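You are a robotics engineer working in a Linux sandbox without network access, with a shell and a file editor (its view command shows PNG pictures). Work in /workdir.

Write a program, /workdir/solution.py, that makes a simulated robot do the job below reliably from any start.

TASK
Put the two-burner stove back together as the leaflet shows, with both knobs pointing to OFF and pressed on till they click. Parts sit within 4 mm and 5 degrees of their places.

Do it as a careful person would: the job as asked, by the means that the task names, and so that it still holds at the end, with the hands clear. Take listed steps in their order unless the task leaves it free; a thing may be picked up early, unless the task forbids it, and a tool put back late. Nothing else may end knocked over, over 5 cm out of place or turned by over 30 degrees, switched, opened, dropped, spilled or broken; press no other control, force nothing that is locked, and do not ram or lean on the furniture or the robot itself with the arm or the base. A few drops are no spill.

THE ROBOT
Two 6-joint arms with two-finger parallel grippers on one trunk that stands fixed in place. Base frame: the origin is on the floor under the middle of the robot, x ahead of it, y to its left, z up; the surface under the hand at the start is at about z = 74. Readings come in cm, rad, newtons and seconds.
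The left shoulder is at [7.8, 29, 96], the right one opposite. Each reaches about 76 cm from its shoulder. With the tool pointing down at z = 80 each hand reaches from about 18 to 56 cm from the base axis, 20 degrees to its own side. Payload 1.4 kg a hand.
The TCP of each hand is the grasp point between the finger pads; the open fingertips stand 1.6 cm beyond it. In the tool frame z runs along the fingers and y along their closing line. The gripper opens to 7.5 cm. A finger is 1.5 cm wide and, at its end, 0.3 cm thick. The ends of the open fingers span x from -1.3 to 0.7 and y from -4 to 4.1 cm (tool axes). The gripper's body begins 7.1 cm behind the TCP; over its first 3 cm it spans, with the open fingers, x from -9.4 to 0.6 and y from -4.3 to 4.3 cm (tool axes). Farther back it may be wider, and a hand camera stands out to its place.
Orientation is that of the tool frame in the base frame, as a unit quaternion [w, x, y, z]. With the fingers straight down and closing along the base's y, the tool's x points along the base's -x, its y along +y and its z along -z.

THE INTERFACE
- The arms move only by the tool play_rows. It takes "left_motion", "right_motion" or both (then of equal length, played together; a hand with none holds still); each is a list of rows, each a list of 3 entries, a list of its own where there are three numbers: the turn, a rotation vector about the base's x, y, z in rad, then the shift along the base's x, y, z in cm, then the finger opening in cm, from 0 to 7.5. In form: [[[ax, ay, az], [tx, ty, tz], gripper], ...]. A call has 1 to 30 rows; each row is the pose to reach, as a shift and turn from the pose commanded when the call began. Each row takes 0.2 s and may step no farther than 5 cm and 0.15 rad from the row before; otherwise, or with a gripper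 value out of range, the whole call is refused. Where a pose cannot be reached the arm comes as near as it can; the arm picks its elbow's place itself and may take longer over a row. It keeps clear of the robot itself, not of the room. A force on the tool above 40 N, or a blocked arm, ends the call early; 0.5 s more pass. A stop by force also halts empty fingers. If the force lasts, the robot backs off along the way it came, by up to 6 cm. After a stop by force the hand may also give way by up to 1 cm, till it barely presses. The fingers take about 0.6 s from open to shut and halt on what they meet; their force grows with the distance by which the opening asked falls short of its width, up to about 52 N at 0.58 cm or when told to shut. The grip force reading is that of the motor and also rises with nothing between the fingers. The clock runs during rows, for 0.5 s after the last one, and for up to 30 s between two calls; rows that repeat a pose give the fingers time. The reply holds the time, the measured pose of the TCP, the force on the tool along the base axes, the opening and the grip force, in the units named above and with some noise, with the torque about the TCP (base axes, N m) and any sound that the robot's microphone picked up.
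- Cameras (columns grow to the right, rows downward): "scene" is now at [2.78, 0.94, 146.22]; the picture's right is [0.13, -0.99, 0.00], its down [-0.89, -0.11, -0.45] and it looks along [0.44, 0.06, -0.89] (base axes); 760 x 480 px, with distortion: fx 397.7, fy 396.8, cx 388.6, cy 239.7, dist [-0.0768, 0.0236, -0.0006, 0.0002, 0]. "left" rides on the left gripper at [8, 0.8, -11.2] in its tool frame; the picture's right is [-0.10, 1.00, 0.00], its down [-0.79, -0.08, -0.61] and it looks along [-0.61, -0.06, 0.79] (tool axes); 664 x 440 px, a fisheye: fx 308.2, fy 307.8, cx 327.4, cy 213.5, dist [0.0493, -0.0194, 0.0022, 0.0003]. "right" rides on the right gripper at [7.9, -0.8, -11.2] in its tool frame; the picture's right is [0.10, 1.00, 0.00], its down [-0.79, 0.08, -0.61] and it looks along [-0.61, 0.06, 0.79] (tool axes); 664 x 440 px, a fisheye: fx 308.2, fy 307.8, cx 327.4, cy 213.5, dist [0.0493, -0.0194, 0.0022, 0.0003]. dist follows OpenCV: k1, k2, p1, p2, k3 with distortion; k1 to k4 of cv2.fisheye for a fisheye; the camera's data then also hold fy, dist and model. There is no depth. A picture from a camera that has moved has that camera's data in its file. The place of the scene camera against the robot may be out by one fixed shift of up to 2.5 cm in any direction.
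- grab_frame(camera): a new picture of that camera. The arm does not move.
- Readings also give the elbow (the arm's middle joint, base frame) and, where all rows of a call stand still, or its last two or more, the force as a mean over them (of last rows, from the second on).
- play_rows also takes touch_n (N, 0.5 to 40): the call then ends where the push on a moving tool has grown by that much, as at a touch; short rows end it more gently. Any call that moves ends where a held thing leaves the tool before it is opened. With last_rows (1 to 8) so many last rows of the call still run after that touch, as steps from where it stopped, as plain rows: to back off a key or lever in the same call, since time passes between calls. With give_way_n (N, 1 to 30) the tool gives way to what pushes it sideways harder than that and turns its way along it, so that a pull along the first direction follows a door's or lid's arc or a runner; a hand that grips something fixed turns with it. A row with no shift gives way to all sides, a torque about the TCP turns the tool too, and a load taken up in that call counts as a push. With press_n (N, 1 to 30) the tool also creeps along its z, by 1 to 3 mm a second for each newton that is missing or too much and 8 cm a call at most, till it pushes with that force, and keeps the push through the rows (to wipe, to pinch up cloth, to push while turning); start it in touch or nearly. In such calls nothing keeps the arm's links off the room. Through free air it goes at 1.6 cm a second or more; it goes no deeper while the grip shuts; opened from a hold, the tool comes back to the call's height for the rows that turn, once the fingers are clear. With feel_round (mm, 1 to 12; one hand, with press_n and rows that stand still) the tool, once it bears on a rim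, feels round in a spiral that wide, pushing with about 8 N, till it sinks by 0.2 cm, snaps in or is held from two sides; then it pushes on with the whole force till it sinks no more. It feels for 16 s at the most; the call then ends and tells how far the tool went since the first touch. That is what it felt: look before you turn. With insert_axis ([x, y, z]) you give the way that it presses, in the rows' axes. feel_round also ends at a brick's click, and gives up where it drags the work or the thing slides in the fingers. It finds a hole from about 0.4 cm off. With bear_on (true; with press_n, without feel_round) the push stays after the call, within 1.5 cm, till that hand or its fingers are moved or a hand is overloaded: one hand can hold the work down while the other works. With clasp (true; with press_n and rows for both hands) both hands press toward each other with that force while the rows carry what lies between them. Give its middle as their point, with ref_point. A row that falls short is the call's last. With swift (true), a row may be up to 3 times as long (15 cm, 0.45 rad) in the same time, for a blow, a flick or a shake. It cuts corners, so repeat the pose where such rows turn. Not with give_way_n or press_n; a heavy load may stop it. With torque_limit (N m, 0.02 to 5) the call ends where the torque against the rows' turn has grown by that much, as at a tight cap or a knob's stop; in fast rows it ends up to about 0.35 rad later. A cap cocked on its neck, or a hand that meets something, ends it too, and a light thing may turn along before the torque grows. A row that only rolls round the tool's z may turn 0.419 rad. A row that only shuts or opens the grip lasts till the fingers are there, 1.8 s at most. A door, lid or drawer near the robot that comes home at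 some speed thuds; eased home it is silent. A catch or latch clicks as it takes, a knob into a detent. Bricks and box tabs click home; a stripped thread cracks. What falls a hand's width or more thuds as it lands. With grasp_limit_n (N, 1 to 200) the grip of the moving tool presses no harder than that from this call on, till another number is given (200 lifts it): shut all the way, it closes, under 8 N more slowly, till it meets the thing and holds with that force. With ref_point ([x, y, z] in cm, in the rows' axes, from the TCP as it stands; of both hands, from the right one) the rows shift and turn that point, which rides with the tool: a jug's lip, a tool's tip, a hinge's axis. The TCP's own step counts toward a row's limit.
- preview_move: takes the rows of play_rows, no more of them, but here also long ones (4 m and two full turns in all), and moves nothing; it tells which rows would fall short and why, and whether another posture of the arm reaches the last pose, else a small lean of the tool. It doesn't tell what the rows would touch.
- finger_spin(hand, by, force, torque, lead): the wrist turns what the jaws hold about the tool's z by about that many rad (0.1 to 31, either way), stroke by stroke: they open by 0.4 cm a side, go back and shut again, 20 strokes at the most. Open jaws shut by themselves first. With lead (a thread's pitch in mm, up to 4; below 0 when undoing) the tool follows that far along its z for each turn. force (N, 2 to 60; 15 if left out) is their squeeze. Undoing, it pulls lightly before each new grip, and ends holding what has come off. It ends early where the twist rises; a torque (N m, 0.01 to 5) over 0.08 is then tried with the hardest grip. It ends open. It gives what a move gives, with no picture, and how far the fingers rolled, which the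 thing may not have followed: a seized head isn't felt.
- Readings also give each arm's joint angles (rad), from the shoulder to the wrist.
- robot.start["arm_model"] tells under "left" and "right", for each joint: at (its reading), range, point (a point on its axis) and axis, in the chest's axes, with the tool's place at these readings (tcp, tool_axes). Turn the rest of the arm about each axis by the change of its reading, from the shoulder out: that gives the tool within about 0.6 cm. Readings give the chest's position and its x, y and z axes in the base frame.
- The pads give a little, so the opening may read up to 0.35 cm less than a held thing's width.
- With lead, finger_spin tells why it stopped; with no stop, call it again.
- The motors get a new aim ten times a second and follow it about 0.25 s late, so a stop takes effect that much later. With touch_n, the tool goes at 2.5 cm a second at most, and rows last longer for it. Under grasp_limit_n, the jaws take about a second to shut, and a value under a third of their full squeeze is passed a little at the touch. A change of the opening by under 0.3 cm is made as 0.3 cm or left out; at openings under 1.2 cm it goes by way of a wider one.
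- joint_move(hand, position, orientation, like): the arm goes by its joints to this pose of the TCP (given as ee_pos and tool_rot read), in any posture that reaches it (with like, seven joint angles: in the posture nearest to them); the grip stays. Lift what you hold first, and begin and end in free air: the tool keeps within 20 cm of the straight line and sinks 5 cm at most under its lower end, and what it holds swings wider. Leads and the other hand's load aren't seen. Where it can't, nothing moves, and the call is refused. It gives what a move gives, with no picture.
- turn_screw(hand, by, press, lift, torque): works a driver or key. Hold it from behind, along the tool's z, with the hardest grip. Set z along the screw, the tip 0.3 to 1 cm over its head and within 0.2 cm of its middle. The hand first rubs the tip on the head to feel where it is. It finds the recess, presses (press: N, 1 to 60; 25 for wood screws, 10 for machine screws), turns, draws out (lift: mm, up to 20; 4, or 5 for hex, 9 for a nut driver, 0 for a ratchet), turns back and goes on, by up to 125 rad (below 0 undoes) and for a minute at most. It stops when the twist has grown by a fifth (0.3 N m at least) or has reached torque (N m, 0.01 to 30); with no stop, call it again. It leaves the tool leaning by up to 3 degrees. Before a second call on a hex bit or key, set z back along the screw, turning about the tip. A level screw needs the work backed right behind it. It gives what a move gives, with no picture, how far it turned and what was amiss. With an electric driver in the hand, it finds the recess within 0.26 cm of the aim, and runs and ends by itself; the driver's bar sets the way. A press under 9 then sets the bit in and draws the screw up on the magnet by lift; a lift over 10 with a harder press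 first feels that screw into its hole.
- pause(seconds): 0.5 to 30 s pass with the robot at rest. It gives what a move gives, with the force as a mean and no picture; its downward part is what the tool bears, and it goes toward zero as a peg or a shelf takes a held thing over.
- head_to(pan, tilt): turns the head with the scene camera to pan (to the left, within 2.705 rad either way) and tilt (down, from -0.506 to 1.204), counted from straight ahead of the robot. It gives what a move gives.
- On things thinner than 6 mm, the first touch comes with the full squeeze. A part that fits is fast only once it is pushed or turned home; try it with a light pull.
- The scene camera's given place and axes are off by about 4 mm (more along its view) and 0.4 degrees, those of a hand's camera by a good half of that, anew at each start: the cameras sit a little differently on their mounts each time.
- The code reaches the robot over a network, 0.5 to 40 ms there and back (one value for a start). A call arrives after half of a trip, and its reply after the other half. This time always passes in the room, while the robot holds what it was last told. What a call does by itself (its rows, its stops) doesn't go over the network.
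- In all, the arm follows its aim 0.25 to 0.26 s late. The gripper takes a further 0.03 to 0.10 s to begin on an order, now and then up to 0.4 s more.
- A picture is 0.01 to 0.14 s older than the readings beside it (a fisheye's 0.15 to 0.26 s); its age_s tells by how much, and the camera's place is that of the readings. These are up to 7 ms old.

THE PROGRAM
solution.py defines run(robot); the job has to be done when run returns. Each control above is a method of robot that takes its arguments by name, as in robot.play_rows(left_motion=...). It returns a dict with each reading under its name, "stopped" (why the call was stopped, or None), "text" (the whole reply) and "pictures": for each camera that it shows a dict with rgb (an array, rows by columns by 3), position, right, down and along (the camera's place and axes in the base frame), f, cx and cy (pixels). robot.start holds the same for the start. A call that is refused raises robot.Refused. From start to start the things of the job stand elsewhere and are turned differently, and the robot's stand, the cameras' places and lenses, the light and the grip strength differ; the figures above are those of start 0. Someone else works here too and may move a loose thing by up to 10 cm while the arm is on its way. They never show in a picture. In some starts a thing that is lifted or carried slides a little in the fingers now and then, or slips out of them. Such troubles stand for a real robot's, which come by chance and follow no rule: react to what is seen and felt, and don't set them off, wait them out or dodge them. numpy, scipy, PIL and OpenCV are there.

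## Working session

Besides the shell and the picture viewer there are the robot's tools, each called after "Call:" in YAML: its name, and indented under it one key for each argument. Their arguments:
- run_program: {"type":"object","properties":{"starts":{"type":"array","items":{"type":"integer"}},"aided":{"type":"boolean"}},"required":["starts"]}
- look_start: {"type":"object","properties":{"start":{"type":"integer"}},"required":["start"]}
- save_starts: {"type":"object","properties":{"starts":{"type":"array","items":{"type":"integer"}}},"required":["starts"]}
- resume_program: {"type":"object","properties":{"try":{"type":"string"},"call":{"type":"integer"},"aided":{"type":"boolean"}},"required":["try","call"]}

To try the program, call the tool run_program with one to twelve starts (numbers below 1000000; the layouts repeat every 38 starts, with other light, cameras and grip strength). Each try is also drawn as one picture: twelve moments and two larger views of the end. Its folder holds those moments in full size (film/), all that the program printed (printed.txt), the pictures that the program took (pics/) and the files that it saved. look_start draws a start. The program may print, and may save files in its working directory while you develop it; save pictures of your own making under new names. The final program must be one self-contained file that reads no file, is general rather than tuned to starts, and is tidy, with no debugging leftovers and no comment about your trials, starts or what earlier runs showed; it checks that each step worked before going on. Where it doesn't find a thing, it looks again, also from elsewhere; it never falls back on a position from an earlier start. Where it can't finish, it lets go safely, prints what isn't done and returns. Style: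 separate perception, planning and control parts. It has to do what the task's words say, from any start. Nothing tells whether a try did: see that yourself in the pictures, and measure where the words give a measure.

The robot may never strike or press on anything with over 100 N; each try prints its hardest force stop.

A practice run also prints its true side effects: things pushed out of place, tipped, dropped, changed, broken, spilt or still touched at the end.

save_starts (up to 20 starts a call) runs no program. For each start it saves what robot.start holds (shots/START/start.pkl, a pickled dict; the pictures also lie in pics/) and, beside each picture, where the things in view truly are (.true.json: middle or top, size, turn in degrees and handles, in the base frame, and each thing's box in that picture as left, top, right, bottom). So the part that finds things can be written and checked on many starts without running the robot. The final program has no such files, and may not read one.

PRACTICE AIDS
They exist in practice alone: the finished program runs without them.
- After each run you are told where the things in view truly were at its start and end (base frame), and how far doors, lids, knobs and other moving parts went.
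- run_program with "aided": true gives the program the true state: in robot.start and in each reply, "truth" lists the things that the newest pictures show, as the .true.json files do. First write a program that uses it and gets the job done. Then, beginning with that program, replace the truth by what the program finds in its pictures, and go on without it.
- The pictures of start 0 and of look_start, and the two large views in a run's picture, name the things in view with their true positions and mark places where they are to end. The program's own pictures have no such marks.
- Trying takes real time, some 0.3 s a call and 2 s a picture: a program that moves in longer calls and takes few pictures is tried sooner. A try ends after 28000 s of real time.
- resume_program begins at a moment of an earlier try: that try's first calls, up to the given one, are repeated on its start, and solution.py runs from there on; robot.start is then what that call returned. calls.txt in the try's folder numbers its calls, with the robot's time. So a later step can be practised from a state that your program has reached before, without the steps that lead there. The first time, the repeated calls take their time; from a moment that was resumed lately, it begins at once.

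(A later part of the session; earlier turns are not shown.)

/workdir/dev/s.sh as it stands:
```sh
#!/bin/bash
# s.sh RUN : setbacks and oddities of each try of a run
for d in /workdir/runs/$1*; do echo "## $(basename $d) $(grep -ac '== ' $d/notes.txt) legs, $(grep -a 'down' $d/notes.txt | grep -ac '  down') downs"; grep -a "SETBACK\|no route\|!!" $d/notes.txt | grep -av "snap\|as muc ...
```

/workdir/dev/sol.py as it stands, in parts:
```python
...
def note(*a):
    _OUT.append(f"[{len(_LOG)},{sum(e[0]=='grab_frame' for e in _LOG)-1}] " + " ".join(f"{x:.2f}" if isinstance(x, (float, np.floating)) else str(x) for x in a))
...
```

View /tmp/a.png

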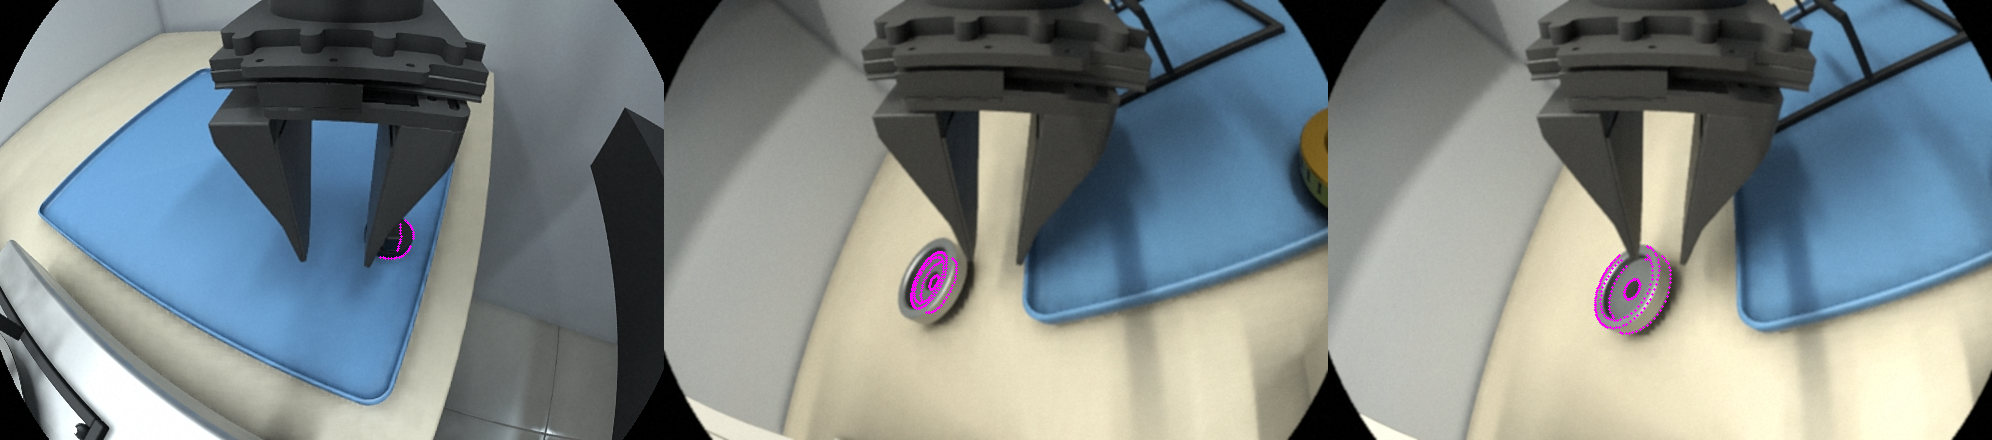

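```bash
cd /workdir/dev && cat src/3_arm.py; cat > final.sh <<'E'
#!/bin/bash
# final.sh : sources without notes -> dev/final.py
cd /workdir/dev; cat src/[0-9]_*.py | grep -v '^ *note(' > final.py; python -m pyflakes final.py 2>/dev/null; python -c "import final"; wc -l final.py
E
chmod +x final.sh; ./final.sh; ./build.sh
```

```text
# ======================================================================================
# Planning: the arm
# ======================================================================================

SHOULDER_OFFSET, UPPER_ARM, FOREARM, ELBOW_BEND, WRIST, HAND, HAND_OFFSET = 2.0, 26.4, 25.22, 0.2406, 7.4, 16.65, 4.35
LEAST_BEND = 0.32           # a straighter elbow adds hardly any reach and upsets the force reading
JOINT_LOW = np.array([-2.583, -1.536, ELBOW_BEND + LEAST_BEND, -1.536, 0.035, -2.059])
JOINT_HIGH = np.array([2.583, 2.059, 3.054, 1.536, 3.107, 2.059])
CONCESSIONS = sorted(product(np.arange(14) * 0.05, np.arange(-30, 31) * 0.5), key=lambda way: 40 * way[0] + abs(way[1]))


def arm_base(hand):
    return np.array([6.0, 30.0 * SIDE[hand], 96.0])


def bearing(hand, point):
    offset = point[:2] - arm_base(hand)[:2]
    return np.arctan2(offset[1], offset[0])


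def tool_rotation(yaw, tilt=0.0, roll=0.0):
    """Fingers down, then tilted forward about their closing line, then yawed; roll is about the fingers."""
    return turn(UP * yaw) @ turn(-ACROSS * tilt) @ np.diag([-1.0, 1, -1]) @ turn(UP * roll)


def solve_arm(hand, tool):
    """The joint angles for a tool pose, and each joint's axis and a point on it."""
    x, z = tool[:3, 0], tool[:3, 2]
    wrist = tool[:3, 3] - HAND * z - HAND_OFFSET * x
    swing = bearing(hand, wrist)
    out, normal = np.array([np.cos(swing), np.sin(swing), 0]), np.array([-np.sin(swing), np.cos(swing), 0])
    pitch = np.arctan2(z @ out, z[2]) % (2 * np.pi)
    link = out * np.sin(pitch) + UP * np.cos(pitch)
    shoulder, forearm_end = arm_base(hand) + SHOULDER_OFFSET * out, wrist - WRIST * link
    span = forearm_end - shoulder
    bend = np.arccos(np.clip((span @ span - UPPER_ARM ** 2 - FOREARM ** 2) / (2 * UPPER_ARM * FOREARM), -1, 1))
    lift = np.arctan2(span @ out, span[2]) - np.arctan2(FOREARM * np.sin(bend), UPPER_ARM + FOREARM * np.cos(bend))
    elbow, hinge = shoulder + UPPER_ARM * (out * np.sin(lift) + UP * np.cos(lift)), np.cross(normal, link)
    angles = np.array([swing, lift, bend + ELBOW_BEND, pitch - lift - bend - ELBOW_BEND,
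                       np.pi / 2 + np.arcsin(np.clip(z @ normal, -1, 1)),
                       np.arctan2(x @ np.cross(z, hinge), x @ hinge)])
    return (angles, np.array([UP, normal, normal, normal, -hinge, z]),
            np.array([arm_base(hand), shoulder, elbow, forearm_end, wrist, wrist]))


def joint_margin(hand, tool):
    """How far the joint nearest to its limit is from it; not above 0 where the pose is out of reach."""
    angles = solve_arm(hand, tool)[0]
    return min((angles - JOINT_LOW).min(), (JOINT_HIGH - angles).min())


def within_reach(hand, tool):
    """A pose shifted along the arm and tipped outward as little as keeps the joints off their limits."""
    outward = turn(UP * bearing(hand, tool[:3, 3])) @ AHEAD
    options = (nudged(tool, np.r_[np.cross(outward, UP) * tip, outward * shift]) for tip, shift in CONCESSIONS)
    return next((option for option in options if joint_margin(hand, option) > 0.08), tool)


def weight_torques(axes, points, tool):
    """Roughly what the arm's own weight puts on each joint, in N m."""
    loads = [(points[2], 1.2, 2), (points[3], 1.0, 3), (points[4], 0.4, 5), (carried(tool, -10 * UP), 0.9, 6)]
    return sum(0.0981 * mass * (axes * np.cross(UP, place - points)).sum(1) * (np.arange(6) < joints)
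               for place, mass, joints in loads)


class Calibration:
    """Relates the pose that an arm reads to the pose where its tool truly is, by a Kalman filter.

    The unknowns are six joint offsets, how far each joint gives under load, a turn and a shift of
    the tool on the wrist, the same against the room, and the same near the newest sighting only.
    """
    PRIOR = np.r_[np.array([0.55, 0.2, 0.3, 2.5, 1.7, 2.6]) * DEG, np.array([0.01, 0.01, 0.03, 0.07, 0.14, 0.01]) * DEG,
                  np.repeat([0.15 * DEG, 0.15, 0.5 * DEG, 1.1, 0.2 * DEG, 0.12], 3)]
    USUAL_GIVE = np.array([0, 0.05, 0, 0.5, 0.41, 0]) * DEG
    USUAL_TORQUES = np.array([0, 9.65, 4.97, -0.38, 0, 0])

    def __init__(self, hand):
        self.hand, self.sighted_at = hand, np.eye(4)
        self.errors, self.covariance = np.r_[np.zeros(6), self.USUAL_GIVE, np.zeros(18)], np.diag(self.PRIOR ** 2)

    def influence(self, reading):
        _, axes, points = solve_arm(self.hand, reading)
        joints = np.c_[axes, np.cross(axes, reading[:3, 3] - points)].T
        return np.c_[joints, joints * (weight_torques(axes, points, reading) - self.USUAL_TORQUES),
                     np.kron(np.eye(2), reading[:3, :3]), np.eye(6), np.eye(6)]

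    def lasting(self, reading):
        """For each unknown, the share of it that still holds at this reading."""
        step = gap(self.sighted_at, reading)
        return np.r_[np.ones(24), np.full(6, 0.96 * np.exp(-(norm(step[:3]) / 0.7) ** 2 - (norm(step[3:]) / 22) ** 2))]

    @property
    def base(self):
        """The robot's base frame in the room."""
        return pose(self.errors[21:24])

    def error_at(self, reading):
        return self.influence(reading) @ (self.lasting(reading) * self.errors)

    def covariance_at(self, reading):
        lasting = self.lasting(reading)
        return np.outer(lasting, lasting) * self.covariance + np.diag((1 - lasting ** 2) * self.PRIOR ** 2)

    def true_pose(self, reading):
        return nudged(reading, self.error_at(reading))

    def doubt(self, reading):
        """The covariance of true_pose."""
        influence = self.influence(reading)
        return influence @ self.covariance_at(reading) @ influence.T

    def reading_for(self, true):
        reading = true
        for _ in range(3):
            reading = nudged(true, -self.error_at(reading))
        return reading

    def learn(self, reading, true, doubt_left):
        """Take in a pose that was fitted to a picture, beginning with true_pose and its doubt."""
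        covariance, doubt = self.covariance_at(reading), self.doubt(reading)
        gain = covariance @ self.influence(reading).T @ inv(doubt)
        self.errors = self.lasting(reading) * self.errors + gain @ (gap(reading, true) - self.error_at(reading))
        self.covariance, self.sighted_at = covariance - gain @ (doubt - doubt_left) @ gain.T, reading


1808 final.py
```

Call:
run_program:
  starts: [45,78,101,114,115,119,120,122,128,130,136,139]
  aided: true

```text
start 45: the program ran to its end; ended at 853 s after 497 calls; force stops 0; side effects: none; picture: runs/026_start45/film.png
truly, at the start (base frame, cm): two-burner stove middle [41.1, 11.6, 77.7], turned -89.0 degrees; drip pan middle [37.2, 63.7, 75.0], turned 10.0 degrees; large burner cup middle [59.6, -23.1, 75.4], turned 0.0 degrees; large flame ring middle [52.4, 44.1, 75.2], turned -90.0 degrees; large burner cap middle [43.2, -20.1, 75.0], turned -90.0 degrees; pan support middle [57.0, 59.8, 77.0], turned -90.0 degrees; drip pan middle [38.2, -36.0, 75.0], turned -90.0 degrees; small burner cup middle [60.9, 40.5, 75.4], turned -15.0 degrees; small flame ring middle [51.7, -18.6, 75.2], turned 134.0 degrees; small burner cap middle [42.5, 46.8, 75.0], turned -156.0 degrees; pan support middle [57.0, -35.8, 77.0], turned -90.0 degrees; stove knob middle [31.8, 46.2, 75.5], turned -136.0 degrees; stove knob middle [34.0, -23.1, 75.5], turned -103.0 degrees; blue stove tray middle [48.0, -30.5, 74.6], turned -90.0 degrees; green stove tray middle [48.0, 54.5, 74.6], turned -90.0 degrees
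truly, at the end (base frame, cm): two-burner stove middle [41.1, 11.6, 77.7], turned -89.0 degrees; drip pan middle [43.3, 23.8, 80.8], turned -33.0 degrees; large burner cup middle [43.2, 23.7, 81.5], turned 32.0 degrees; large flame ring middle [43.1, 23.8, 82.7], turned -134.0 degrees; large burner cap middle [43.1, 23.7, 83.6], turned 19.0 degrees; pan support middle [43.3, 23.7, 82.8], turned -89.0 degrees; drip pan middle [43.7, -0.2, 80.8], turned -15.0 degrees; small burner cup middle [43.6, -0.3, 81.5], turned -59.0 degrees; small flame ring middle [43.6, -0.3, 82.7], turned 90.0 degrees; small burner cap middle [43.5, -0.3, 83.6], turned 130.0 degrees; pan support middle [43.7, -0.3, 82.8], turned -89.0 degrees; stove knob middle [29.8, 16.4, 81.5], turned -89.0 degrees; stove knob middle [30.0, 6.4, 81.5], turned -90.0 degrees; green stove tray middle [48.0, 54.5, 74.6], turned -90.0 degrees; blue stove tray middle [48.0, -30.5, 74.6], turned -90.0 degrees

start 78: the program ran to its end; ended at 923 s after 480 calls; force stops 0; side effects: none; picture: runs/026_start78/film.png
truly, at the start (base frame, cm): two-burner stove middle [49.8, 2.1, 77.7], turned -87.0 degrees; drip pan middle [43.2, 50.0, 75.0], turned -90.0 degrees; large burner cup middle [66.1, -28.5, 75.4], turned 6.0 degrees; large flame ring middle [56.2, 35.5, 75.2], turned 65.0 degrees; large burner cap middle [48.2, -30.1, 75.0], turned -90.0 degrees; pan support middle [62.0, 49.8, 77.0], turned -90.0 degrees; drip pan middle [41.7, -49.8, 75.1], turned 94.0 degrees; small burner cup middle [66.3, 36.0, 75.4], turned 81.0 degrees; small flame ring middle [57.4, -30.1, 75.2], turned -90.0 degrees; small burner cap middle [45.4, 32.9, 75.0], turned 25.0 degrees; pan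 support middle [62.0, -45.8, 77.0], turned -90.0 degrees; stove knob middle [38.1, 31.0, 75.5], turned 131.0 degrees; stove knob middle [37.5, -33.7, 75.5], turned 110.0 degrees; green stove tray middle [53.0, 44.5, 74.6], turned -90.0 degrees; blue stove tray middle [53.0, -40.5, 74.6], turned -90.0 degrees
truly, at the end (base frame, cm): two-burner stove middle [49.8, 2.1, 77.7], turned -87.0 degrees; drip pan middle [51.4, 14.1, 80.8], turned -117.0 degrees; large burner cup middle [51.4, 14.2, 81.5], turned 9.0 degrees; large flame ring middle [51.4, 14.1, 82.7], turned 38.0 degrees; large burner cap middle [51.3, 14.1, 83.6], turned -55.0 degrees; pan support middle [51.4, 14.2, 82.8], turned -87.0 degrees; drip pan middle [52.8, -9.7, 80.8], turned 142.0 degrees; small burner cup middle [52.9, -9.8, 81.5], turned 9.0 degrees; small flame ring middle [52.8, -9.8, 82.7], turned -54.0 degrees; small burner cap middle [52.9, -9.9, 83.6], turned 44.0 degrees; pan support middle [52.7, -9.7, 82.8], turned -87.0 degrees; stove knob middle [38.3, 6.4, 81.5], turned -86.0 degrees; stove knob middle [38.9, -3.5, 81.5], turned -87.0 degrees

start 101: the program ran to its end; ended at 888 s after 472 calls; force stops 0; side effects: none; picture: runs/026_start101/film.png
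truly, at the start (base frame, cm): two-burner stove middle [40.5, -7.5, 77.7], turned -90.0 degrees; drip pan middle [31.8, 40.7, 75.0], turned 113.0 degrees; large burner cup middle [73.4, -35.3, 75.0], turned 39.0 degrees; large flame ring middle [47.9, 26.3, 75.2], turned 94.0 degrees; large burner cap middle [35.3, -44.1, 75.0], turned 148.0 degrees; pan support middle [52.1, 39.9, 77.0], turned -3.0 degrees; drip pan middle [34.6, -58.5, 75.0], turned 176.0 degrees; small burner cup middle [58.6, 21.1, 75.4], turned -34.0 degrees; small flame ring middle [54.0, -42.4, 75.2], turned 89.0 degrees; small burner cap middle [37.6, 22.7, 75.0], turned -117.0 degrees; pan support middle [52.0, -55.8, 77.0], turned -90.0 degrees; stove knob middle [29.2, 23.0, 75.5], turned -68.0 degrees; stove knob middle [26.4, -43.9, 75.5], turned -41.0 degrees; green stove tray middle [43.9, 33.9, 74.6], turned -90.0 degrees; roti cloth middle [45.6, 63.1, 75.3], its own corners [[38.0, 63.6, 74.1], [45.6, 67.8, 74.1], [58.2, 68.2, 74.1], [46.9, 58.1, 74.1]], 30% lying open; blue stove tray middle [43.0, -50.5, 74.6], turned -90.0 degrees
truly, at the end (base frame, cm): two-burner stove middle [40.5, -7.5, 77.7], turned -90.0 degrees; drip pan middle [43.0, 4.6, 80.8], turned 68.0 degrees; large burner cup middle [42.9, 4.5, 81.5], turned 98.0 degrees; large flame ring middle [42.9, 4.5, 82.7], turned 49.0 degrees; large burner cap middle [42.9, 4.5, 83.6], turned -137.0 degrees; pan support middle [42.9, 4.4, 82.8], turned 0.0 degrees; drip pan middle [42.8, -19.4, 80.8], turned -124.0 degrees; small burner cup middle [42.8, -19.6, 81.5], turned -49.0 degrees; small flame ring middle [42.7, -19.5, 82.7], turned 90.0 degrees; small burner cap middle [42.6, -19.5, 83.6], turned 152.0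 degrees; pan support middle [42.8, -19.4, 82.8], turned -90.0 degrees; stove knob middle [29.3, -2.4, 81.5], turned -90.0 degrees; stove knob middle [29.3, -12.4, 81.5], turned -90.0 degrees; blue stove tray middle [43.1, -50.4, 74.6], turned -90.0 degrees; green stove tray middle [43.9, 33.9, 74.6], turned -90.0 degrees; roti cloth middle [45.6, 63.1, 75.3], its own corners [[38.0, 63.6, 74.1], [45.6, 67.8, 74.1], [58.2, 68.2, 74.1], [46.9, 58.1, 74.1]], 30% lying open

start 114: the program ran to its end; ended at 707 s after 405 calls; force stops 0; side effects: none; picture: runs/026_start114/film.png
truly, at the start (base frame, cm): two-burner stove middle [38.4, 7.1, 77.7], turned -93.0 degrees; drip pan middle [30.9, 56.3, 75.0], turned -177.0 degrees; large burner cup middle [58.2, -26.7, 75.4], turned 15.0 degrees; large flame ring middle [47.2, 38.1, 75.2], turned 119.0 degrees; large burner cap middle [37.6, -24.6, 75.0], turned -91.0 degrees; pan support middle [51.8, 55.7, 77.0], turned -90.0 degrees; drip pan middle [32.3, -40.4, 75.0], turned -91.0 degrees; small burner cup middle [58.1, 41.2, 75.4], turned -5.0 degrees; small flame ring middle [46.8, -24.8, 75.2], turned -91.0 degrees; small burner cap middle [38.0, 40.0, 75.0], turned -90.0 degrees; pan support middle [51.1, -40.6, 77.0], turned -91.0 degrees; stove knob middle [28.8, 40.0, 75.5], turned -55.0 degrees; stove knob middle [26.6, -28.7, 75.5], turned 8.0 degrees; blue stove tray middle [42.2, -35.1, 74.6], turned -91.0 degrees; stove leaflet middle [69.8, 11.0, 87.3], turned -85.0 degrees
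truly, at the end (base frame, cm): two-burner stove middle [38.4, 7.1, 77.7], turned -93.0 degrees; drip pan middle [41.4, 19.0, 80.8], turned 122.0 degrees; large burner cup middle [41.4, 19.0, 81.5], turned 71.0 degrees; large flame ring middle [41.4, 19.0, 82.7], turned 26.0 degrees; large burner cap middle [41.4, 19.0, 83.6], turned -64.0 degrees; pan support middle [41.4, 18.9, 82.8], turned -93.0 degrees; drip pan middle [40.2, -5.1, 80.8], turned -34.0 degrees; small burner cup middle [40.0, -5.0, 81.5], turned -68.0 degrees; small flame ring middle [40.0, -5.0, 82.7], turned -64.0 degrees; small burner cap middle [40.0, -5.0, 83.6], turned -152.0 degrees; pan support middle [40.2, -5.1, 82.8], turned -93.0 degrees; stove knob middle [27.5, 12.7, 81.5], turned -93.0 degrees; stove knob middle [27.0, 2.7, 81.5], turned -94.0 degrees; green stove tray middle [42.8, 50.4, 74.6], turned -90.0 degrees; blue stove tray middle [42.2, -35.1, 74.6], turned -91.0 degrees

start 115: the program ran to its end; ended at 814 s after 450 calls; force stops 0; side effects: none; picture: runs/026_start115/film.png
truly, at the start (base frame, cm): two-burner stove middle [42.7, -2.7, 77.7], turned -89.0 degrees; drip pan middle [35.9, 47.2, 75.0], turned -112.0 degrees; large burner cup middle [72.7, -32.0, 75.0], turned -88.0 degrees; large flame ring middle [51.9, 29.6, 75.2], turned -88.0 degrees; large burner cap middle [31.1, -34.2, 75.0], turned 14.0 degrees; pan support middle [56.0, 45.5, 77.0], turned -88.0 degrees; drip pan middle [37.5, -52.2, 75.0], turned -89.0 degrees; small burner cup middle [59.8, 26.6, 75.4], turned 80.0 degrees; small flame ring middle [52.6, -38.1, 75.2], turned 51.0 degrees; small burner cap middle [41.2, 27.9, 75.0], turned 0.0 degrees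; pan support middle [56.3, -51.9, 77.0], turned -89.0 degrees; stove knob middle [33.0, 33.3, 75.5], turned 9.0 degrees; stove knob middle [31.3, -41.5, 75.5], turned 168.0 degrees; green stove tray middle [47.1, 39.9, 74.6], turned -88.0 degrees; blue stove tray middle [47.3, -46.6, 74.6], turned -89.0 degrees; roti cloth middle [50.6, 68.1, 75.3], its own corners [[43.0, 68.6, 74.1], [50.6, 72.8, 74.1], [63.2, 73.2, 74.1], [51.9, 63.0, 74.1]], 30% lying open
truly, at the end (base frame, cm): two-burner stove middle [42.7, -2.7, 77.7], turned -89.0 degrees; drip pan middle [44.8, 9.4, 80.8], turned -172.0 degrees; large burner cup middle [44.7, 9.4, 81.5], turned -24.0 degrees; large flame ring middle [44.7, 9.4, 82.7], turned -114.0 degrees; large burner cap middle [44.7, 9.3, 84.2], turned -1.0 degrees; pan support middle [44.7, 9.4, 82.8], turned -88.0 degrees; drip pan middle [45.2, -14.8, 80.8], turned -44.0 degrees; small burner cup middle [45.2, -14.7, 81.5], turned 111.0 degrees; small flame ring middle [45.1, -14.7, 82.7], turned 97.0 degrees; small burner cap middle [45.2, -14.7, 83.6], turned 16.0 degrees; pan support middle [45.2, -14.7, 82.8], turned -89.0 degrees; stove knob middle [31.3, 2.0, 81.5], turned -88.0 degrees; stove knob middle [31.6, -8.0, 81.5], turned -88.0 degrees; blue stove tray middle [47.3, -46.6, 74.6], turned -89.0 degrees; green stove tray middle [47.1, 39.9, 74.6], turned -88.0 degrees

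start 119: the program ran to its end; ended at 845 s after 473 calls; force stops 0; side effects: none; picture: runs/026_start119/film.png
truly, at the start (base frame, cm): two-burner stove middle [45.3, 7.9, 77.7], turned -91.0 degrees; drip pan middle [40.1, 57.5, 75.0], turned -92.0 degrees; large burner cup middle [65.3, -23.0, 75.4], turned 17.0 degrees; large flame ring middle [53.8, 41.2, 75.2], turned -92.0 degrees; large burner cap middle [44.9, -24.7, 75.0], turned -88.0 degrees; pan support middle [58.9, 56.7, 77.0], turned -92.0 degrees; drip pan middle [37.2, -40.0, 75.0], turned -94.0 degrees; small burner cup middle [64.1, 43.8, 75.4], turned 11.0 degrees; small flame ring middle [52.4, -25.0, 75.2], turned -94.0 degrees; small burner cap middle [42.4, 46.0, 75.0], turned 90.0 degrees; pan support middle [56.0, -41.0, 77.0], turned -94.0 degrees; stove knob middle [33.2, 43.4, 75.5], turned -91.0 degrees; stove knob middle [35.2, -28.6, 75.5], turned -113.0 degrees; blue stove tray middle [47.4, -35.1, 74.6], turned -94.0 degrees; green stove tray middle [49.7, 51.7, 74.6], turned -92.0 degrees
truly, at the end (base frame, cm): two-burner stove middle [45.3, 7.9, 77.7], turned -91.0 degrees; drip pan middle [47.8, 19.8, 80.8], turned -137.0 degrees; large burner cup middle [47.8, 19.9, 81.5], turned 105.0 degrees; large flame ring middle [47.7, 19.9, 82.7], turned -137.0 degrees; large burner cap middle [47.6, 20.0, 83.6], turned -13.0 degrees; pan support middle [47.7, 19.8, 82.8], turned -91.0 degrees; drip pan middle [47.3, -4.0, 80.8], turned -50.0 degrees; small burner cup middle [47.4, -4.2, 81.5], turned 4.0 degrees; small flame ring middle [47.4, -4.1, 82.7], turned -63.0 degrees; small burner cap middle [47.3, -4.1, 83.6], turned 48.0 degrees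; pan support middle [47.4, -4.1, 82.8], turned -91.0 degrees; stove knob middle [34.1, 13.0, 81.5], turned -90.0 degrees; stove knob middle [34.0, 3.0, 81.5], turned -91.0 degrees; blue stove tray middle [47.4, -35.1, 74.6], turned -94.0 degrees

start 120: the program ran to its end; ended at 902 s after 477 calls; force stops 0; side effects: none; picture: runs/026_start120/film.png
truly, at the start (base frame, cm): two-burner stove middle [48.0, -8.3, 77.7], turned -89.0 degrees; drip pan middle [38.8, 40.6, 75.0], turned -92.0 degrees; large burner cup middle [64.5, -39.9, 75.4], turned 88.0 degrees; large flame ring middle [52.5, 24.2, 75.2], turned -92.0 degrees; large burner cap middle [39.1, -39.9, 75.0], turned 134.0 degrees; pan support middle [57.6, 39.8, 77.0], turned -92.0 degrees; drip pan middle [36.3, -57.6, 75.0], turned -91.0 degrees; small burner cup middle [60.3, 21.4, 75.4], turned 85.0 degrees; small flame ring middle [55.9, -41.9, 75.2], turned -81.0 degrees; small burner cap middle [43.9, 26.5, 75.0], turned -156.0 degrees; pan support middle [53.4, -57.3, 77.0], turned -1.0 degrees; stove knob middle [34.4, 21.9, 75.5], turned 104.0 degrees; stove knob middle [30.0, -42.6, 75.5], turned -52.0 degrees; green stove tray middle [48.5, 34.8, 74.6], turned -92.0 degrees; blue stove tray middle [46.3, -52.3, 74.6], turned -91.0 degrees; roti cloth middle [50.6, 63.1, 75.3], its own corners [[43.0, 63.6, 74.1], [50.6, 67.8, 74.1], [63.2, 68.2, 74.1], [51.9, 58.0, 74.1]], 30% lying open
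truly, at the end (base frame, cm): two-burner stove middle [48.0, -8.3, 77.7], turned -89.0 degrees; drip pan middle [50.1, 3.8, 80.8], turned -120.0 degrees; large burner cup middle [50.1, 3.7, 81.5], turned 101.0 degrees; large flame ring middle [50.1, 3.7, 82.7], turned -91.0 degrees; large burner cap middle [50.0, 3.6, 83.6], turned -106.0 degrees; pan support middle [50.0, 3.7, 82.8], turned -89.0 degrees; drip pan middle [50.4, -20.4, 80.8], turned -31.0 degrees; small burner cup middle [50.4, -20.3, 81.5], turned 102.0 degrees; small flame ring middle [50.4, -20.4, 82.7], turned -50.0 degrees; small burner cap middle [50.3, -20.3, 83.6], turned 131.0 degrees; pan support middle [50.4, -20.3, 82.8], turned 1.0 degrees; stove knob middle [36.7, -3.5, 81.5], turned -89.0 degrees; stove knob middle [36.9, -13.5, 81.5], turned -89.0 degrees; blue stove tray middle [46.3, -52.3, 74.6], turned -91.0 degrees; green stove tray middle [48.5, 34.8, 74.6], turned -92.0 degrees

start 122: the program ran to its end; ended at 948 s after 513 calls; force stops 0; side effects: none; picture: runs/026_start122/film.png
truly, at the start (base frame, cm): two-burner stove middle [49.7, 11.7, 77.7], turned -90.0 degrees; drip pan middle [42.0, 60.4, 75.0], turned -86.0 degrees; large burner cup middle [70.7, -17.1, 75.4], turned 161.0 degrees; large flame ring middle [58.8, 45.7, 75.2], turned 77.0 degrees; large burner cap middle [48.2, -20.1, 75.0], turned -89.0 degrees; pan support middle [60.7, 61.5, 77.0], turned -86.0 degrees; drip pan middle [40.6, -35.6, 75.1], turned 140.0 degrees; small burner cup middle [68.9, 42.5, 75.4], turned -62.0 degrees; small flame ring middle [58.9, -16.9, 75.2], turned -59.0 degrees; small burner cap middle [48.8, 47.5, 75.0], turned 26.0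 degrees; pan support middle [62.4, -35.4, 77.0], turned -89.0 degrees; stove knob middle [38.2, 47.7, 75.5], turned 37.0 degrees; stove knob middle [35.7, -19.7, 75.5], turned -91.0 degrees; green stove tray middle [52.1, 55.6, 74.6], turned -86.0 degrees; blue stove tray middle [53.2, -30.4, 74.6], turned -89.0 degrees
truly, at the end (base frame, cm): two-burner stove middle [49.7, 11.7, 77.7], turned -90.0 degrees; drip pan middle [52.0, 23.7, 80.8], turned -115.0 degrees; large burner cup middle [52.0, 23.7, 81.5], turned -82.0 degrees; large flame ring middle [52.1, 23.7, 82.7], turned 47.0 degrees; large burner cap middle [52.1, 23.6, 83.6], turned -44.0 degrees; pan support middle [52.2, 23.7, 82.8], turned -90.0 degrees; drip pan middle [51.8, -0.3, 80.8], turned 169.0 degrees; small burner cup middle [51.9, -0.3, 81.5], turned -75.0 degrees; small flame ring middle [52.0, -0.3, 82.7], turned -105.0 degrees; small burner cap middle [51.9, -0.2, 83.6], turned -34.0 degrees; pan support middle [51.8, -0.3, 82.8], turned -90.0 degrees; stove knob middle [38.5, 16.8, 81.5], turned -90.0 degrees; stove knob middle [38.4, 6.8, 81.5], turned -90.0 degrees

start 128: the program ran to its end; ended at 954 s after 512 calls; force stops 0; side effects: none; picture: runs/026_start128/film.png
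truly, at the start (base frame, cm): two-burner stove middle [44.5, 7.0, 77.7], turned -90.0 degrees; drip pan middle [39.3, 57.3, 75.0], turned -94.0 degrees; large burner cup middle [57.6, -21.7, 75.4], turned -99.0 degrees; large flame ring middle [53.3, 41.5, 75.2], turned 107.0 degrees; large burner cap middle [42.8, -28.6, 75.0], turned 72.0 degrees; pan support middle [58.1, 55.9, 77.0], turned -94.0 degrees; drip pan middle [38.1, -41.9, 75.0], turned -89.0 degrees; small burner cup middle [64.1, 40.8, 75.4], turned 78.0 degrees; small flame ring middle [71.6, -19.2, 74.8], turned -121.0 degrees; small burner cap middle [42.0, 43.7, 75.0], turned -70.0 degrees; pan support middle [56.9, -41.3, 77.0], turned -89.0 degrees; stove knob middle [34.8, 46.6, 75.5], turned 113.0 degrees; stove knob middle [33.6, -26.1, 75.5], turned -159.0 degrees; blue stove tray middle [47.8, -36.2, 74.6], turned -89.0 degrees
truly, at the end (base frame, cm): two-burner stove middle [44.5, 7.0, 77.7], turned -90.0 degrees; drip pan middle [46.8, 18.9, 80.8], turned -138.0 degrees; large burner cup middle [46.7, 19.1, 81.5], turned -83.0 degrees; large flame ring middle [46.8, 19.1, 82.7], turned 77.0 degrees; large burner cap middle [46.9, 19.1, 83.6], turned 147.0 degrees; pan support middle [46.8, 19.0, 82.8], turned -90.0 degrees; drip pan middle [46.8, -4.8, 80.8], turned -47.0 degrees; small burner cup middle [46.9, -5.1, 81.5], turned 18.0 degrees; small flame ring middle [46.9, -5.1, 82.7], turned -106.0 degrees; small burner cap middle [46.8, -5.0, 83.6], turned -129.0 degrees; pan support middle [46.9, -4.9, 82.8], turned -90.0 degrees; stove knob middle [33.3, 12.0, 81.5], turned -89.0 degrees; stove knob middle [33.3, 2.0, 81.5], turned -90.0 degrees; green stove tray middle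 [48.8, 51.2, 74.6], turned -94.0 degrees; blue stove tray middle [47.9, -36.0, 74.6], turned -89.0 degrees

start 130: the program ran to its end; ended at 1097 s after 578 calls; force stops 0; side effects: none; picture: runs/026_start130/film.png
truly, at the start (base frame, cm): two-burner stove middle [49.5, -3.0, 77.7], turned -90.0 degrees; drip pan middle [46.5, 48.3, 75.0], turned -93.0 degrees; large burner cup middle [76.5, -30.7, 75.0], turned 168.0 degrees; large flame ring middle [58.3, 27.7, 75.3], turned -59.0 degrees; large burner cap middle [53.8, -34.7, 75.0], turned -158.0 degrees; pan support middle [63.5, 45.5, 77.0], turned -95.0 degrees; drip pan middle [43.4, -52.0, 75.0], turned -91.0 degrees; small burner cup middle [68.0, 31.1, 75.4], turned 30.0 degrees; small flame ring middle [75.6, -38.5, 74.8], turned -104.0 degrees; small burner cap middle [48.5, 31.0, 75.0], turned -95.0 degrees; pan support middle [62.2, -52.2, 77.0], turned -91.0 degrees; stove knob middle [39.4, 28.6, 75.5], turned -7.0 degrees; stove knob middle [37.5, -39.5, 75.5], turned -86.0 degrees; green stove tray middle [54.1, 41.0, 74.6], turned -95.0 degrees; blue stove tray middle [53.2, -46.7, 74.6], turned -91.0 degrees; roti cloth middle [55.6, 68.1, 75.3], its own corners [[48.0, 68.6, 74.1], [55.6, 72.8, 74.1], [68.2, 73.2, 74.1], [56.9, 63.1, 74.1]], 30% lying open
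truly, at the end (base frame, cm): two-burner stove middle [49.5, -3.0, 77.7], turned -90.0 degrees; drip pan middle [51.7, 9.1, 80.8], turned -152.0 degrees; large burner cup middle [51.8, 9.1, 81.5], turned -90.0 degrees; large flame ring middle [51.9, 9.2, 82.7], turned -164.0 degrees; large burner cap middle [51.9, 9.3, 83.6], turned -173.0 degrees; pan support middle [51.8, 9.0, 82.8], turned -90.0 degrees; drip pan middle [51.9, -14.9, 80.8], turned -48.0 degrees; small burner cup middle [51.9, -15.0, 81.5], turned -45.0 degrees; small flame ring middle [51.9, -15.0, 82.7], turned -170.0 degrees; small burner cap middle [51.9, -15.0, 83.6], turned -154.0 degrees; pan support middle [51.7, -15.0, 82.8], turned -90.0 degrees; stove knob middle [38.3, 2.0, 81.5], turned -89.0 degrees; stove knob middle [38.3, -8.0, 81.5], turned -90.0 degrees

start 136: the program ran to its end; ended at 784 s after 446 calls; force stops 0; side effects: none; picture: runs/026_start136/film.png
truly, at the start (base frame, cm): two-burner stove middle [46.8, 2.1, 77.7], turned -90.0 degrees; drip pan middle [37.0, 51.0, 75.0], turned -138.0 degrees; large burner cup middle [74.8, -27.2, 75.0], turned 141.0 degrees; large flame ring middle [52.9, 36.7, 75.2], turned 86.0 degrees; large burner cap middle [41.2, -30.1, 75.0], turned -88.0 degrees; pan support middle [57.0, 49.8, 77.0], turned -90.0 degrees; drip pan middle [36.8, -46.2, 75.0], turned -88.0 degrees; small burner cup middle [64.4, 30.3, 75.4], turned 169.0 degrees; small flame ring middle [52.6, -31.2, 75.2], turned 144.0 degrees; small burner cap middle [43.2, 34.1, 75.0], turned -90.0 degrees; pan support middle [55.6, -45.2, 77.0], turned -88.0 degrees; stove knob middle [31.9, 34.2, 75.5], turned -24.0 degrees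; stove knob middle [32.8, -35.0, 75.5], turned 39.0 degrees; blue stove tray middle [46.4, -40.3, 74.6], turned -88.0 degrees; green stove tray middle [48.0, 44.5, 74.6], turned -90.0 degrees
truly, at the end (base frame, cm): two-burner stove middle [46.8, 2.1, 77.7], turned -90.0 degrees; drip pan middle [49.1, 14.2, 80.8], turned 177.0 degrees; large burner cup middle [49.1, 14.2, 81.5], turned -174.0 degrees; large flame ring middle [49.1, 14.1, 82.7], turned 11.0 degrees; large burner cap middle [49.2, 14.2, 83.6], turned -57.0 degrees; pan support middle [49.1, 14.2, 82.8], turned -90.0 degrees; drip pan middle [49.2, -10.0, 80.8], turned -28.0 degrees; small burner cup middle [49.2, -9.9, 81.5], turned 124.0 degrees; small flame ring middle [49.1, -9.8, 82.7], turned 159.0 degrees; small burner cap middle [49.0, -9.8, 83.6], turned -135.0 degrees; pan support middle [49.1, -9.9, 82.8], turned -90.0 degrees; stove knob middle [35.6, 7.1, 81.5], turned -90.0 degrees; stove knob middle [35.6, -2.9, 81.5], turned -90.0 degrees; blue stove tray middle [46.4, -40.3, 74.6], turned -88.0 degrees; green stove tray middle [48.0, 44.5, 74.6], turned -90.0 degrees

start 139: the program ran to its end; ended at 910 s after 483 calls; force stops 0; side effects: none; picture: runs/026_start139/film.png
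truly, at the start (base frame, cm): two-burner stove middle [40.5, -7.5, 77.7], turned -90.0 degrees; drip pan middle [31.9, 40.7, 75.0], turned 113.0 degrees; large burner cup middle [73.4, -35.3, 75.0], turned 39.0 degrees; large flame ring middle [47.9, 26.3, 75.2], turned 94.0 degrees; large burner cap middle [35.3, -44.1, 75.0], turned 148.0 degrees; pan support middle [52.2, 39.8, 77.0], turned -3.0 degrees; drip pan middle [34.6, -58.5, 75.0], turned 176.0 degrees; small burner cup middle [58.6, 21.1, 75.4], turned -34.0 degrees; small flame ring middle [54.0, -42.4, 75.2], turned 89.0 degrees; small burner cap middle [37.6, 22.7, 75.0], turned -117.0 degrees; pan support middle [52.0, -55.8, 77.0], turned -90.0 degrees; stove knob middle [29.2, 23.0, 75.5], turned -68.0 degrees; stove knob middle [26.4, -43.9, 75.5], turned -41.0 degrees; green stove tray middle [43.9, 33.9, 74.6], turned -90.0 degrees; roti cloth middle [45.6, 63.1, 75.3], its own corners [[38.0, 63.6, 74.1], [45.6, 67.8, 74.1], [58.2, 68.2, 74.1], [46.9, 58.0, 74.1]], 30% lying open; blue stove tray middle [43.0, -50.5, 74.6], turned -90.0 degrees
truly, at the end (base frame, cm): two-burner stove middle [40.5, -7.5, 77.7], turned -90.0 degrees; drip pan middle [42.7, 4.6, 80.8], turned 68.0 degrees; large burner cup middle [42.9, 4.6, 81.5], turned 95.0 degrees; large flame ring middle [42.8, 4.7, 82.7], turned 48.0 degrees; large burner cap middle [42.8, 4.6, 83.6], turned -137.0 degrees; pan support middle [42.9, 4.6, 82.8], turned 0.0 degrees; drip pan middle [42.9, -19.6, 80.8], turned -123.0 degrees; small burner cup middle [42.8, -19.5, 81.5], turned -35.0 degrees; small flame ring middle [42.7, -19.6, 82.7], turned -170.0 degrees; small burner cap middle [42.7, -19.5, 83.6], turned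 -134.0 degrees; pan support middle [42.8, -19.5, 82.8], turned -90.0 degrees; stove knob middle [29.3, -2.4, 81.5], turned -89.0 degrees; stove knob middle [29.3, -12.4, 81.5], turned -90.0 degrees; blue stove tray middle [43.0, -50.5, 74.6], turned -90.0 degrees; green stove tray middle [43.9, 33.9, 74.6], turned -90.0 degrees; roti cloth middle [45.6, 63.1, 75.3], its own corners [[38.0, 63.6, 74.1], [45.6, 67.8, 74.1], [58.2, 68.2, 74.1], [46.9, 58.0, 74.1]], 30% lying open
```

```bash
cd /workdir/dev; ./s.sh 026 110 6; cat ../runs/026_start*/printed.txt; awk '/== large burner cap/{f=1} /== small burner cap/{f=0} f' ../runs/026_start115/notes.txt | cut -c1-130 | head -60; grep -a final ../runs/026_start115/notes.txt | tail -6
```

```text
## 026_start101 16 legs, 12 downs
## 026_start114 12 legs, 12 downs
## 026_start115 16 legs, 12 downs
[256,61]    !! play_rows stopped in row 10 (right hand): the held thing left the tool []
[256,61] SETBACK stopped in row 10 (right hand): the held thing left the tool; the commanded pose 0.00
## 026_start119 16 legs, 12 downs
[169,39]    !! play_rows stopped in row 5 (left hand): the held thing left the tool []
[169,39] SETBACK stopped in row 5 (left hand): the held thing left the tool; the commanded pose i 0.00
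## 026_start120 17 legs, 12 downs
## 026_start122 16 legs, 12 downs
[166,37]    !! play_rows stopped in row 5 (left hand): the held thing left the tool []
[166,37] SETBACK stopped in row 5 (left hand): the held thing left the tool; the commanded pose i 0.00
## 026_start128 17 legs, 13 downs
## 026_start130 19 legs, 12 downs
[262,60] no route for small flame ring [ 75.23 -37.74  74.01]
[265,61] no route for small flame ring [ 75.2  -37.61  73.95]
[268,62] no route for small flame ring [ 75.22 -37.63  73.94]
[271,63] no route for small flame ring [ 75.33 -37.78  74.01]
[274,64] no route for small flame ring [ 75.2  -37.84  73.9 ]
[277,65] no route for small flame ring [ 75.14 -37.96  74.  ]
## 026_start136 14 legs, 12 downs
## 026_start139 16 legs, 12 downs
[253,59]    !! play_rows stopped in row 6 (right hand): the held thing left the tool []
[253,59] SETBACK stopped in row 6 (right hand): the held thing left the tool; the commanded pose  0.00
## 026_start45 15 legs, 18 downs
## 026_start78 15 legs, 12 downs
[131,31] SETBACK it isn't where it was 6.18
[229,55] == large burner cap right slide cost 0.01 tilt 0.00 w 1.30 0.00 yaws 0.10 0.10
[232,56]   candidate large burner cap [ 31.38 -35.23  75.42] 0.60 0.88 0.49
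[232,56]   seen [ 0.    0.   -0.    0.   -0.05  0.08]
[235,57]   follow Cap [-0.31  0.1  -0.    0.   -0.03 -0.09] 0.55 0.80
[235,57]   seen [ 0.    0.    0.    0.   -0.08 -0.01]
[237,57]   at it [0.08 0.11 0.09 0.02 0.04 0.03]
[239,57] == large burner cap right final cost 1.65 tilt 27.00 w 6.20 0.00 yaws -59.90 46.32
[242,58]       T large burner cap [32.6, -34.7, 75.0] 0
[242,58]   candidate large burner cap [ 32.91 -35.84  75.25] 0.76 1.00 0.50
[242,58]   seen [ 0.    0.   -0.   -1.29  0.45 -0.08]
[242,58] == large burner cap right final cost 2.92 tilt 27.00 w 6.20 0.00 yaws -59.90 46.32
[245,59]   candidate large burner cap [ 32.92 -35.84  75.29] 0.76 1.00 0.49
[245,59]   seen [ 0.    0.   -0.    0.01  0.01  0.04]
[249,60]   follow Cap [ 0.11  0.19 -0.1  -0.04 -0.1  -0.1 ] 0.65 1.00
[249,60]   seen [ 0.    0.    0.   -0.04 -0.09 -0.06]
[251,60]   at it [-0.33 -0.14 -0.33 -0.04 -0.07  0.05]
[252,60]   grip width 6.05 6.20
[255,61]       T large burner cap [32.1, -34.9, 77.8] 1
[255,61]   follow Cap [ 0.15  0.67 -0.29 -0.12 -0.13 -0.02] 0.82 0.73
[255,61]   in hand [ 0.15  0.67 -0.29 -0.12 -0.13 -0.02]
[256,61]    !! play_rows stopped in row 10 (right hand): the held thing left the tool []
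[256,61] SETBACK stopped in row 10 (right hand): the held thing left the tool; the commanded pose 0.00
[262,62]       T large burner cap [32.6, -36.1, 75.0] 180
[262,62] scene 0.00 0.74 [ 0.02  0.02 -0.02 -0.09  0.01  0.07]
[262,62] survey left pan support [56.48 44.48] 0.40 [0.4  0.39]
[262,62] survey right pan support [ 56.72 -52.81] 0.40 [0.4  0.39]
[262,62] survey large burner cap [ 32.81 -36.78] 0.36 [ 0.36 -1.   -1.   -1.  ]
[262,62] survey small burner cap [41.75 27.  ] 0.31 [ 0.31 -1.   -1.   -1.  ]
[262,62] survey left knob [33.5  32.25] 0.39 [ 0.39  0.31 -1.   -1.  ]
[262,62] survey right knob [ 31.72 -42.39] 0.31 [ 0.38  0.31 -1.   -1.  ]
[262,62] == large burner cap right final cost 1.89 tilt 27.00 w 6.20 0.00 yaws 45.00 76.32
[265,63]   candidate large burner cap [ 32.99 -37.05  74.88] 0.65 0.89 1.00
[265,63]   seen [ 0.    0.    0.    0.18 -0.28 -0.46]
[269,64]   follow Cap [-0.93  0.5  -0.   -0.01 -0.05 -0.02] 0.65 0.86
[269,64]   seen [ 0.    0.   -0.    0.17 -0.33 -0.48]
[271,64]   at it [ 0.01 -0.39 -0.02  0.02  0.    0.09]
[272,64]   grip width 5.99 6.20
[275,65]       T large burner cap [32.5, -36.0, 77.6] 179
[275,65]   follow Cap [-0.91  1.52  0.13 -0.06  0.05 -0.16] 0.77 0.73
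[275,65]   in hand [-0.91  1.52  0.12 -0.06  0.05 -0.16]
[279,66]       T large burner cap [44.5, 9.4, 91.0] 179
[279,66]   follow Cap [ 0.25 -0.29  0.02  0.02  0.12 -0.06] 0.80 0.74
[279,66]   stove [ 0.08 -0.09  0.01  0.02 -0.03  0.03] 0.69 0.34
[283,67]       T large burner cap [44.6, 9.2, 85.1] 180
[283,67]   follow Cap [-0.07  0.02  0.05 -0.01  0.03  0.03] 0.75 0.73
[283,67]   stove [-0.09 -0.1   0.07  0.03  0.01 -0.04] 0.72 0.25
[283,67]   servo [ 0.12  0.11 -0.1   0.02  0.04  0.02]
[286,68]       T large burner cap [44.7, 9.3, 84.2] 180
[286,68]   follow Cap [ 0.14 -0.13  0.06 -0.02 -0.02 -0.03] 0.68 0.74
[286,68]   stove [-0.04 -0.03  0.02 -0.    0.01  0.06] 0.74 0.22
[286,68]   down [-0.05 -0.42  0.14  0.03  0.01  0.1 ] [0.7, 0.1, 2.3]
[291,69]   stove [-0.05 -0.   -0.05  0.04 -0.04 -0.08] 0.75 0.23
[291,69]   follow Cap [-0.03 -0.02 -0.    0.03  0.09  0.04] 0.51 0.88
[291,69]   seat large burner cap [-0.03 -0.02 -0.    0.03  0.09  0.04]
[450,106]   final large burner cap 0.68 0.64 [-0.2   0.6  -0.    0.01 -0.1  -0.  ]
[450,106]   final small burner cap 0.77 0.88 [ 0.41  0.49  0.02 -0.06  0.03 -0.  ]
[450,106]   final left pan support 0.83 0.98 [-0.06  0.15  0.01 -0.02 -0.    0.  ]
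[450,106]   final right pan support 0.83 0.98 [ 0.11 -0.05  0.2  -0.    0.01  0.  ]
[450,106]   final left knob 0.80 1.00 [-0.1  -0.02  0.48 -0.03 -0.   -0.  ]
[450,106]   final right knob 0.77 1.00 [-0.12 -0.04  0.36 -0.03 -0.   -0.  ]
```

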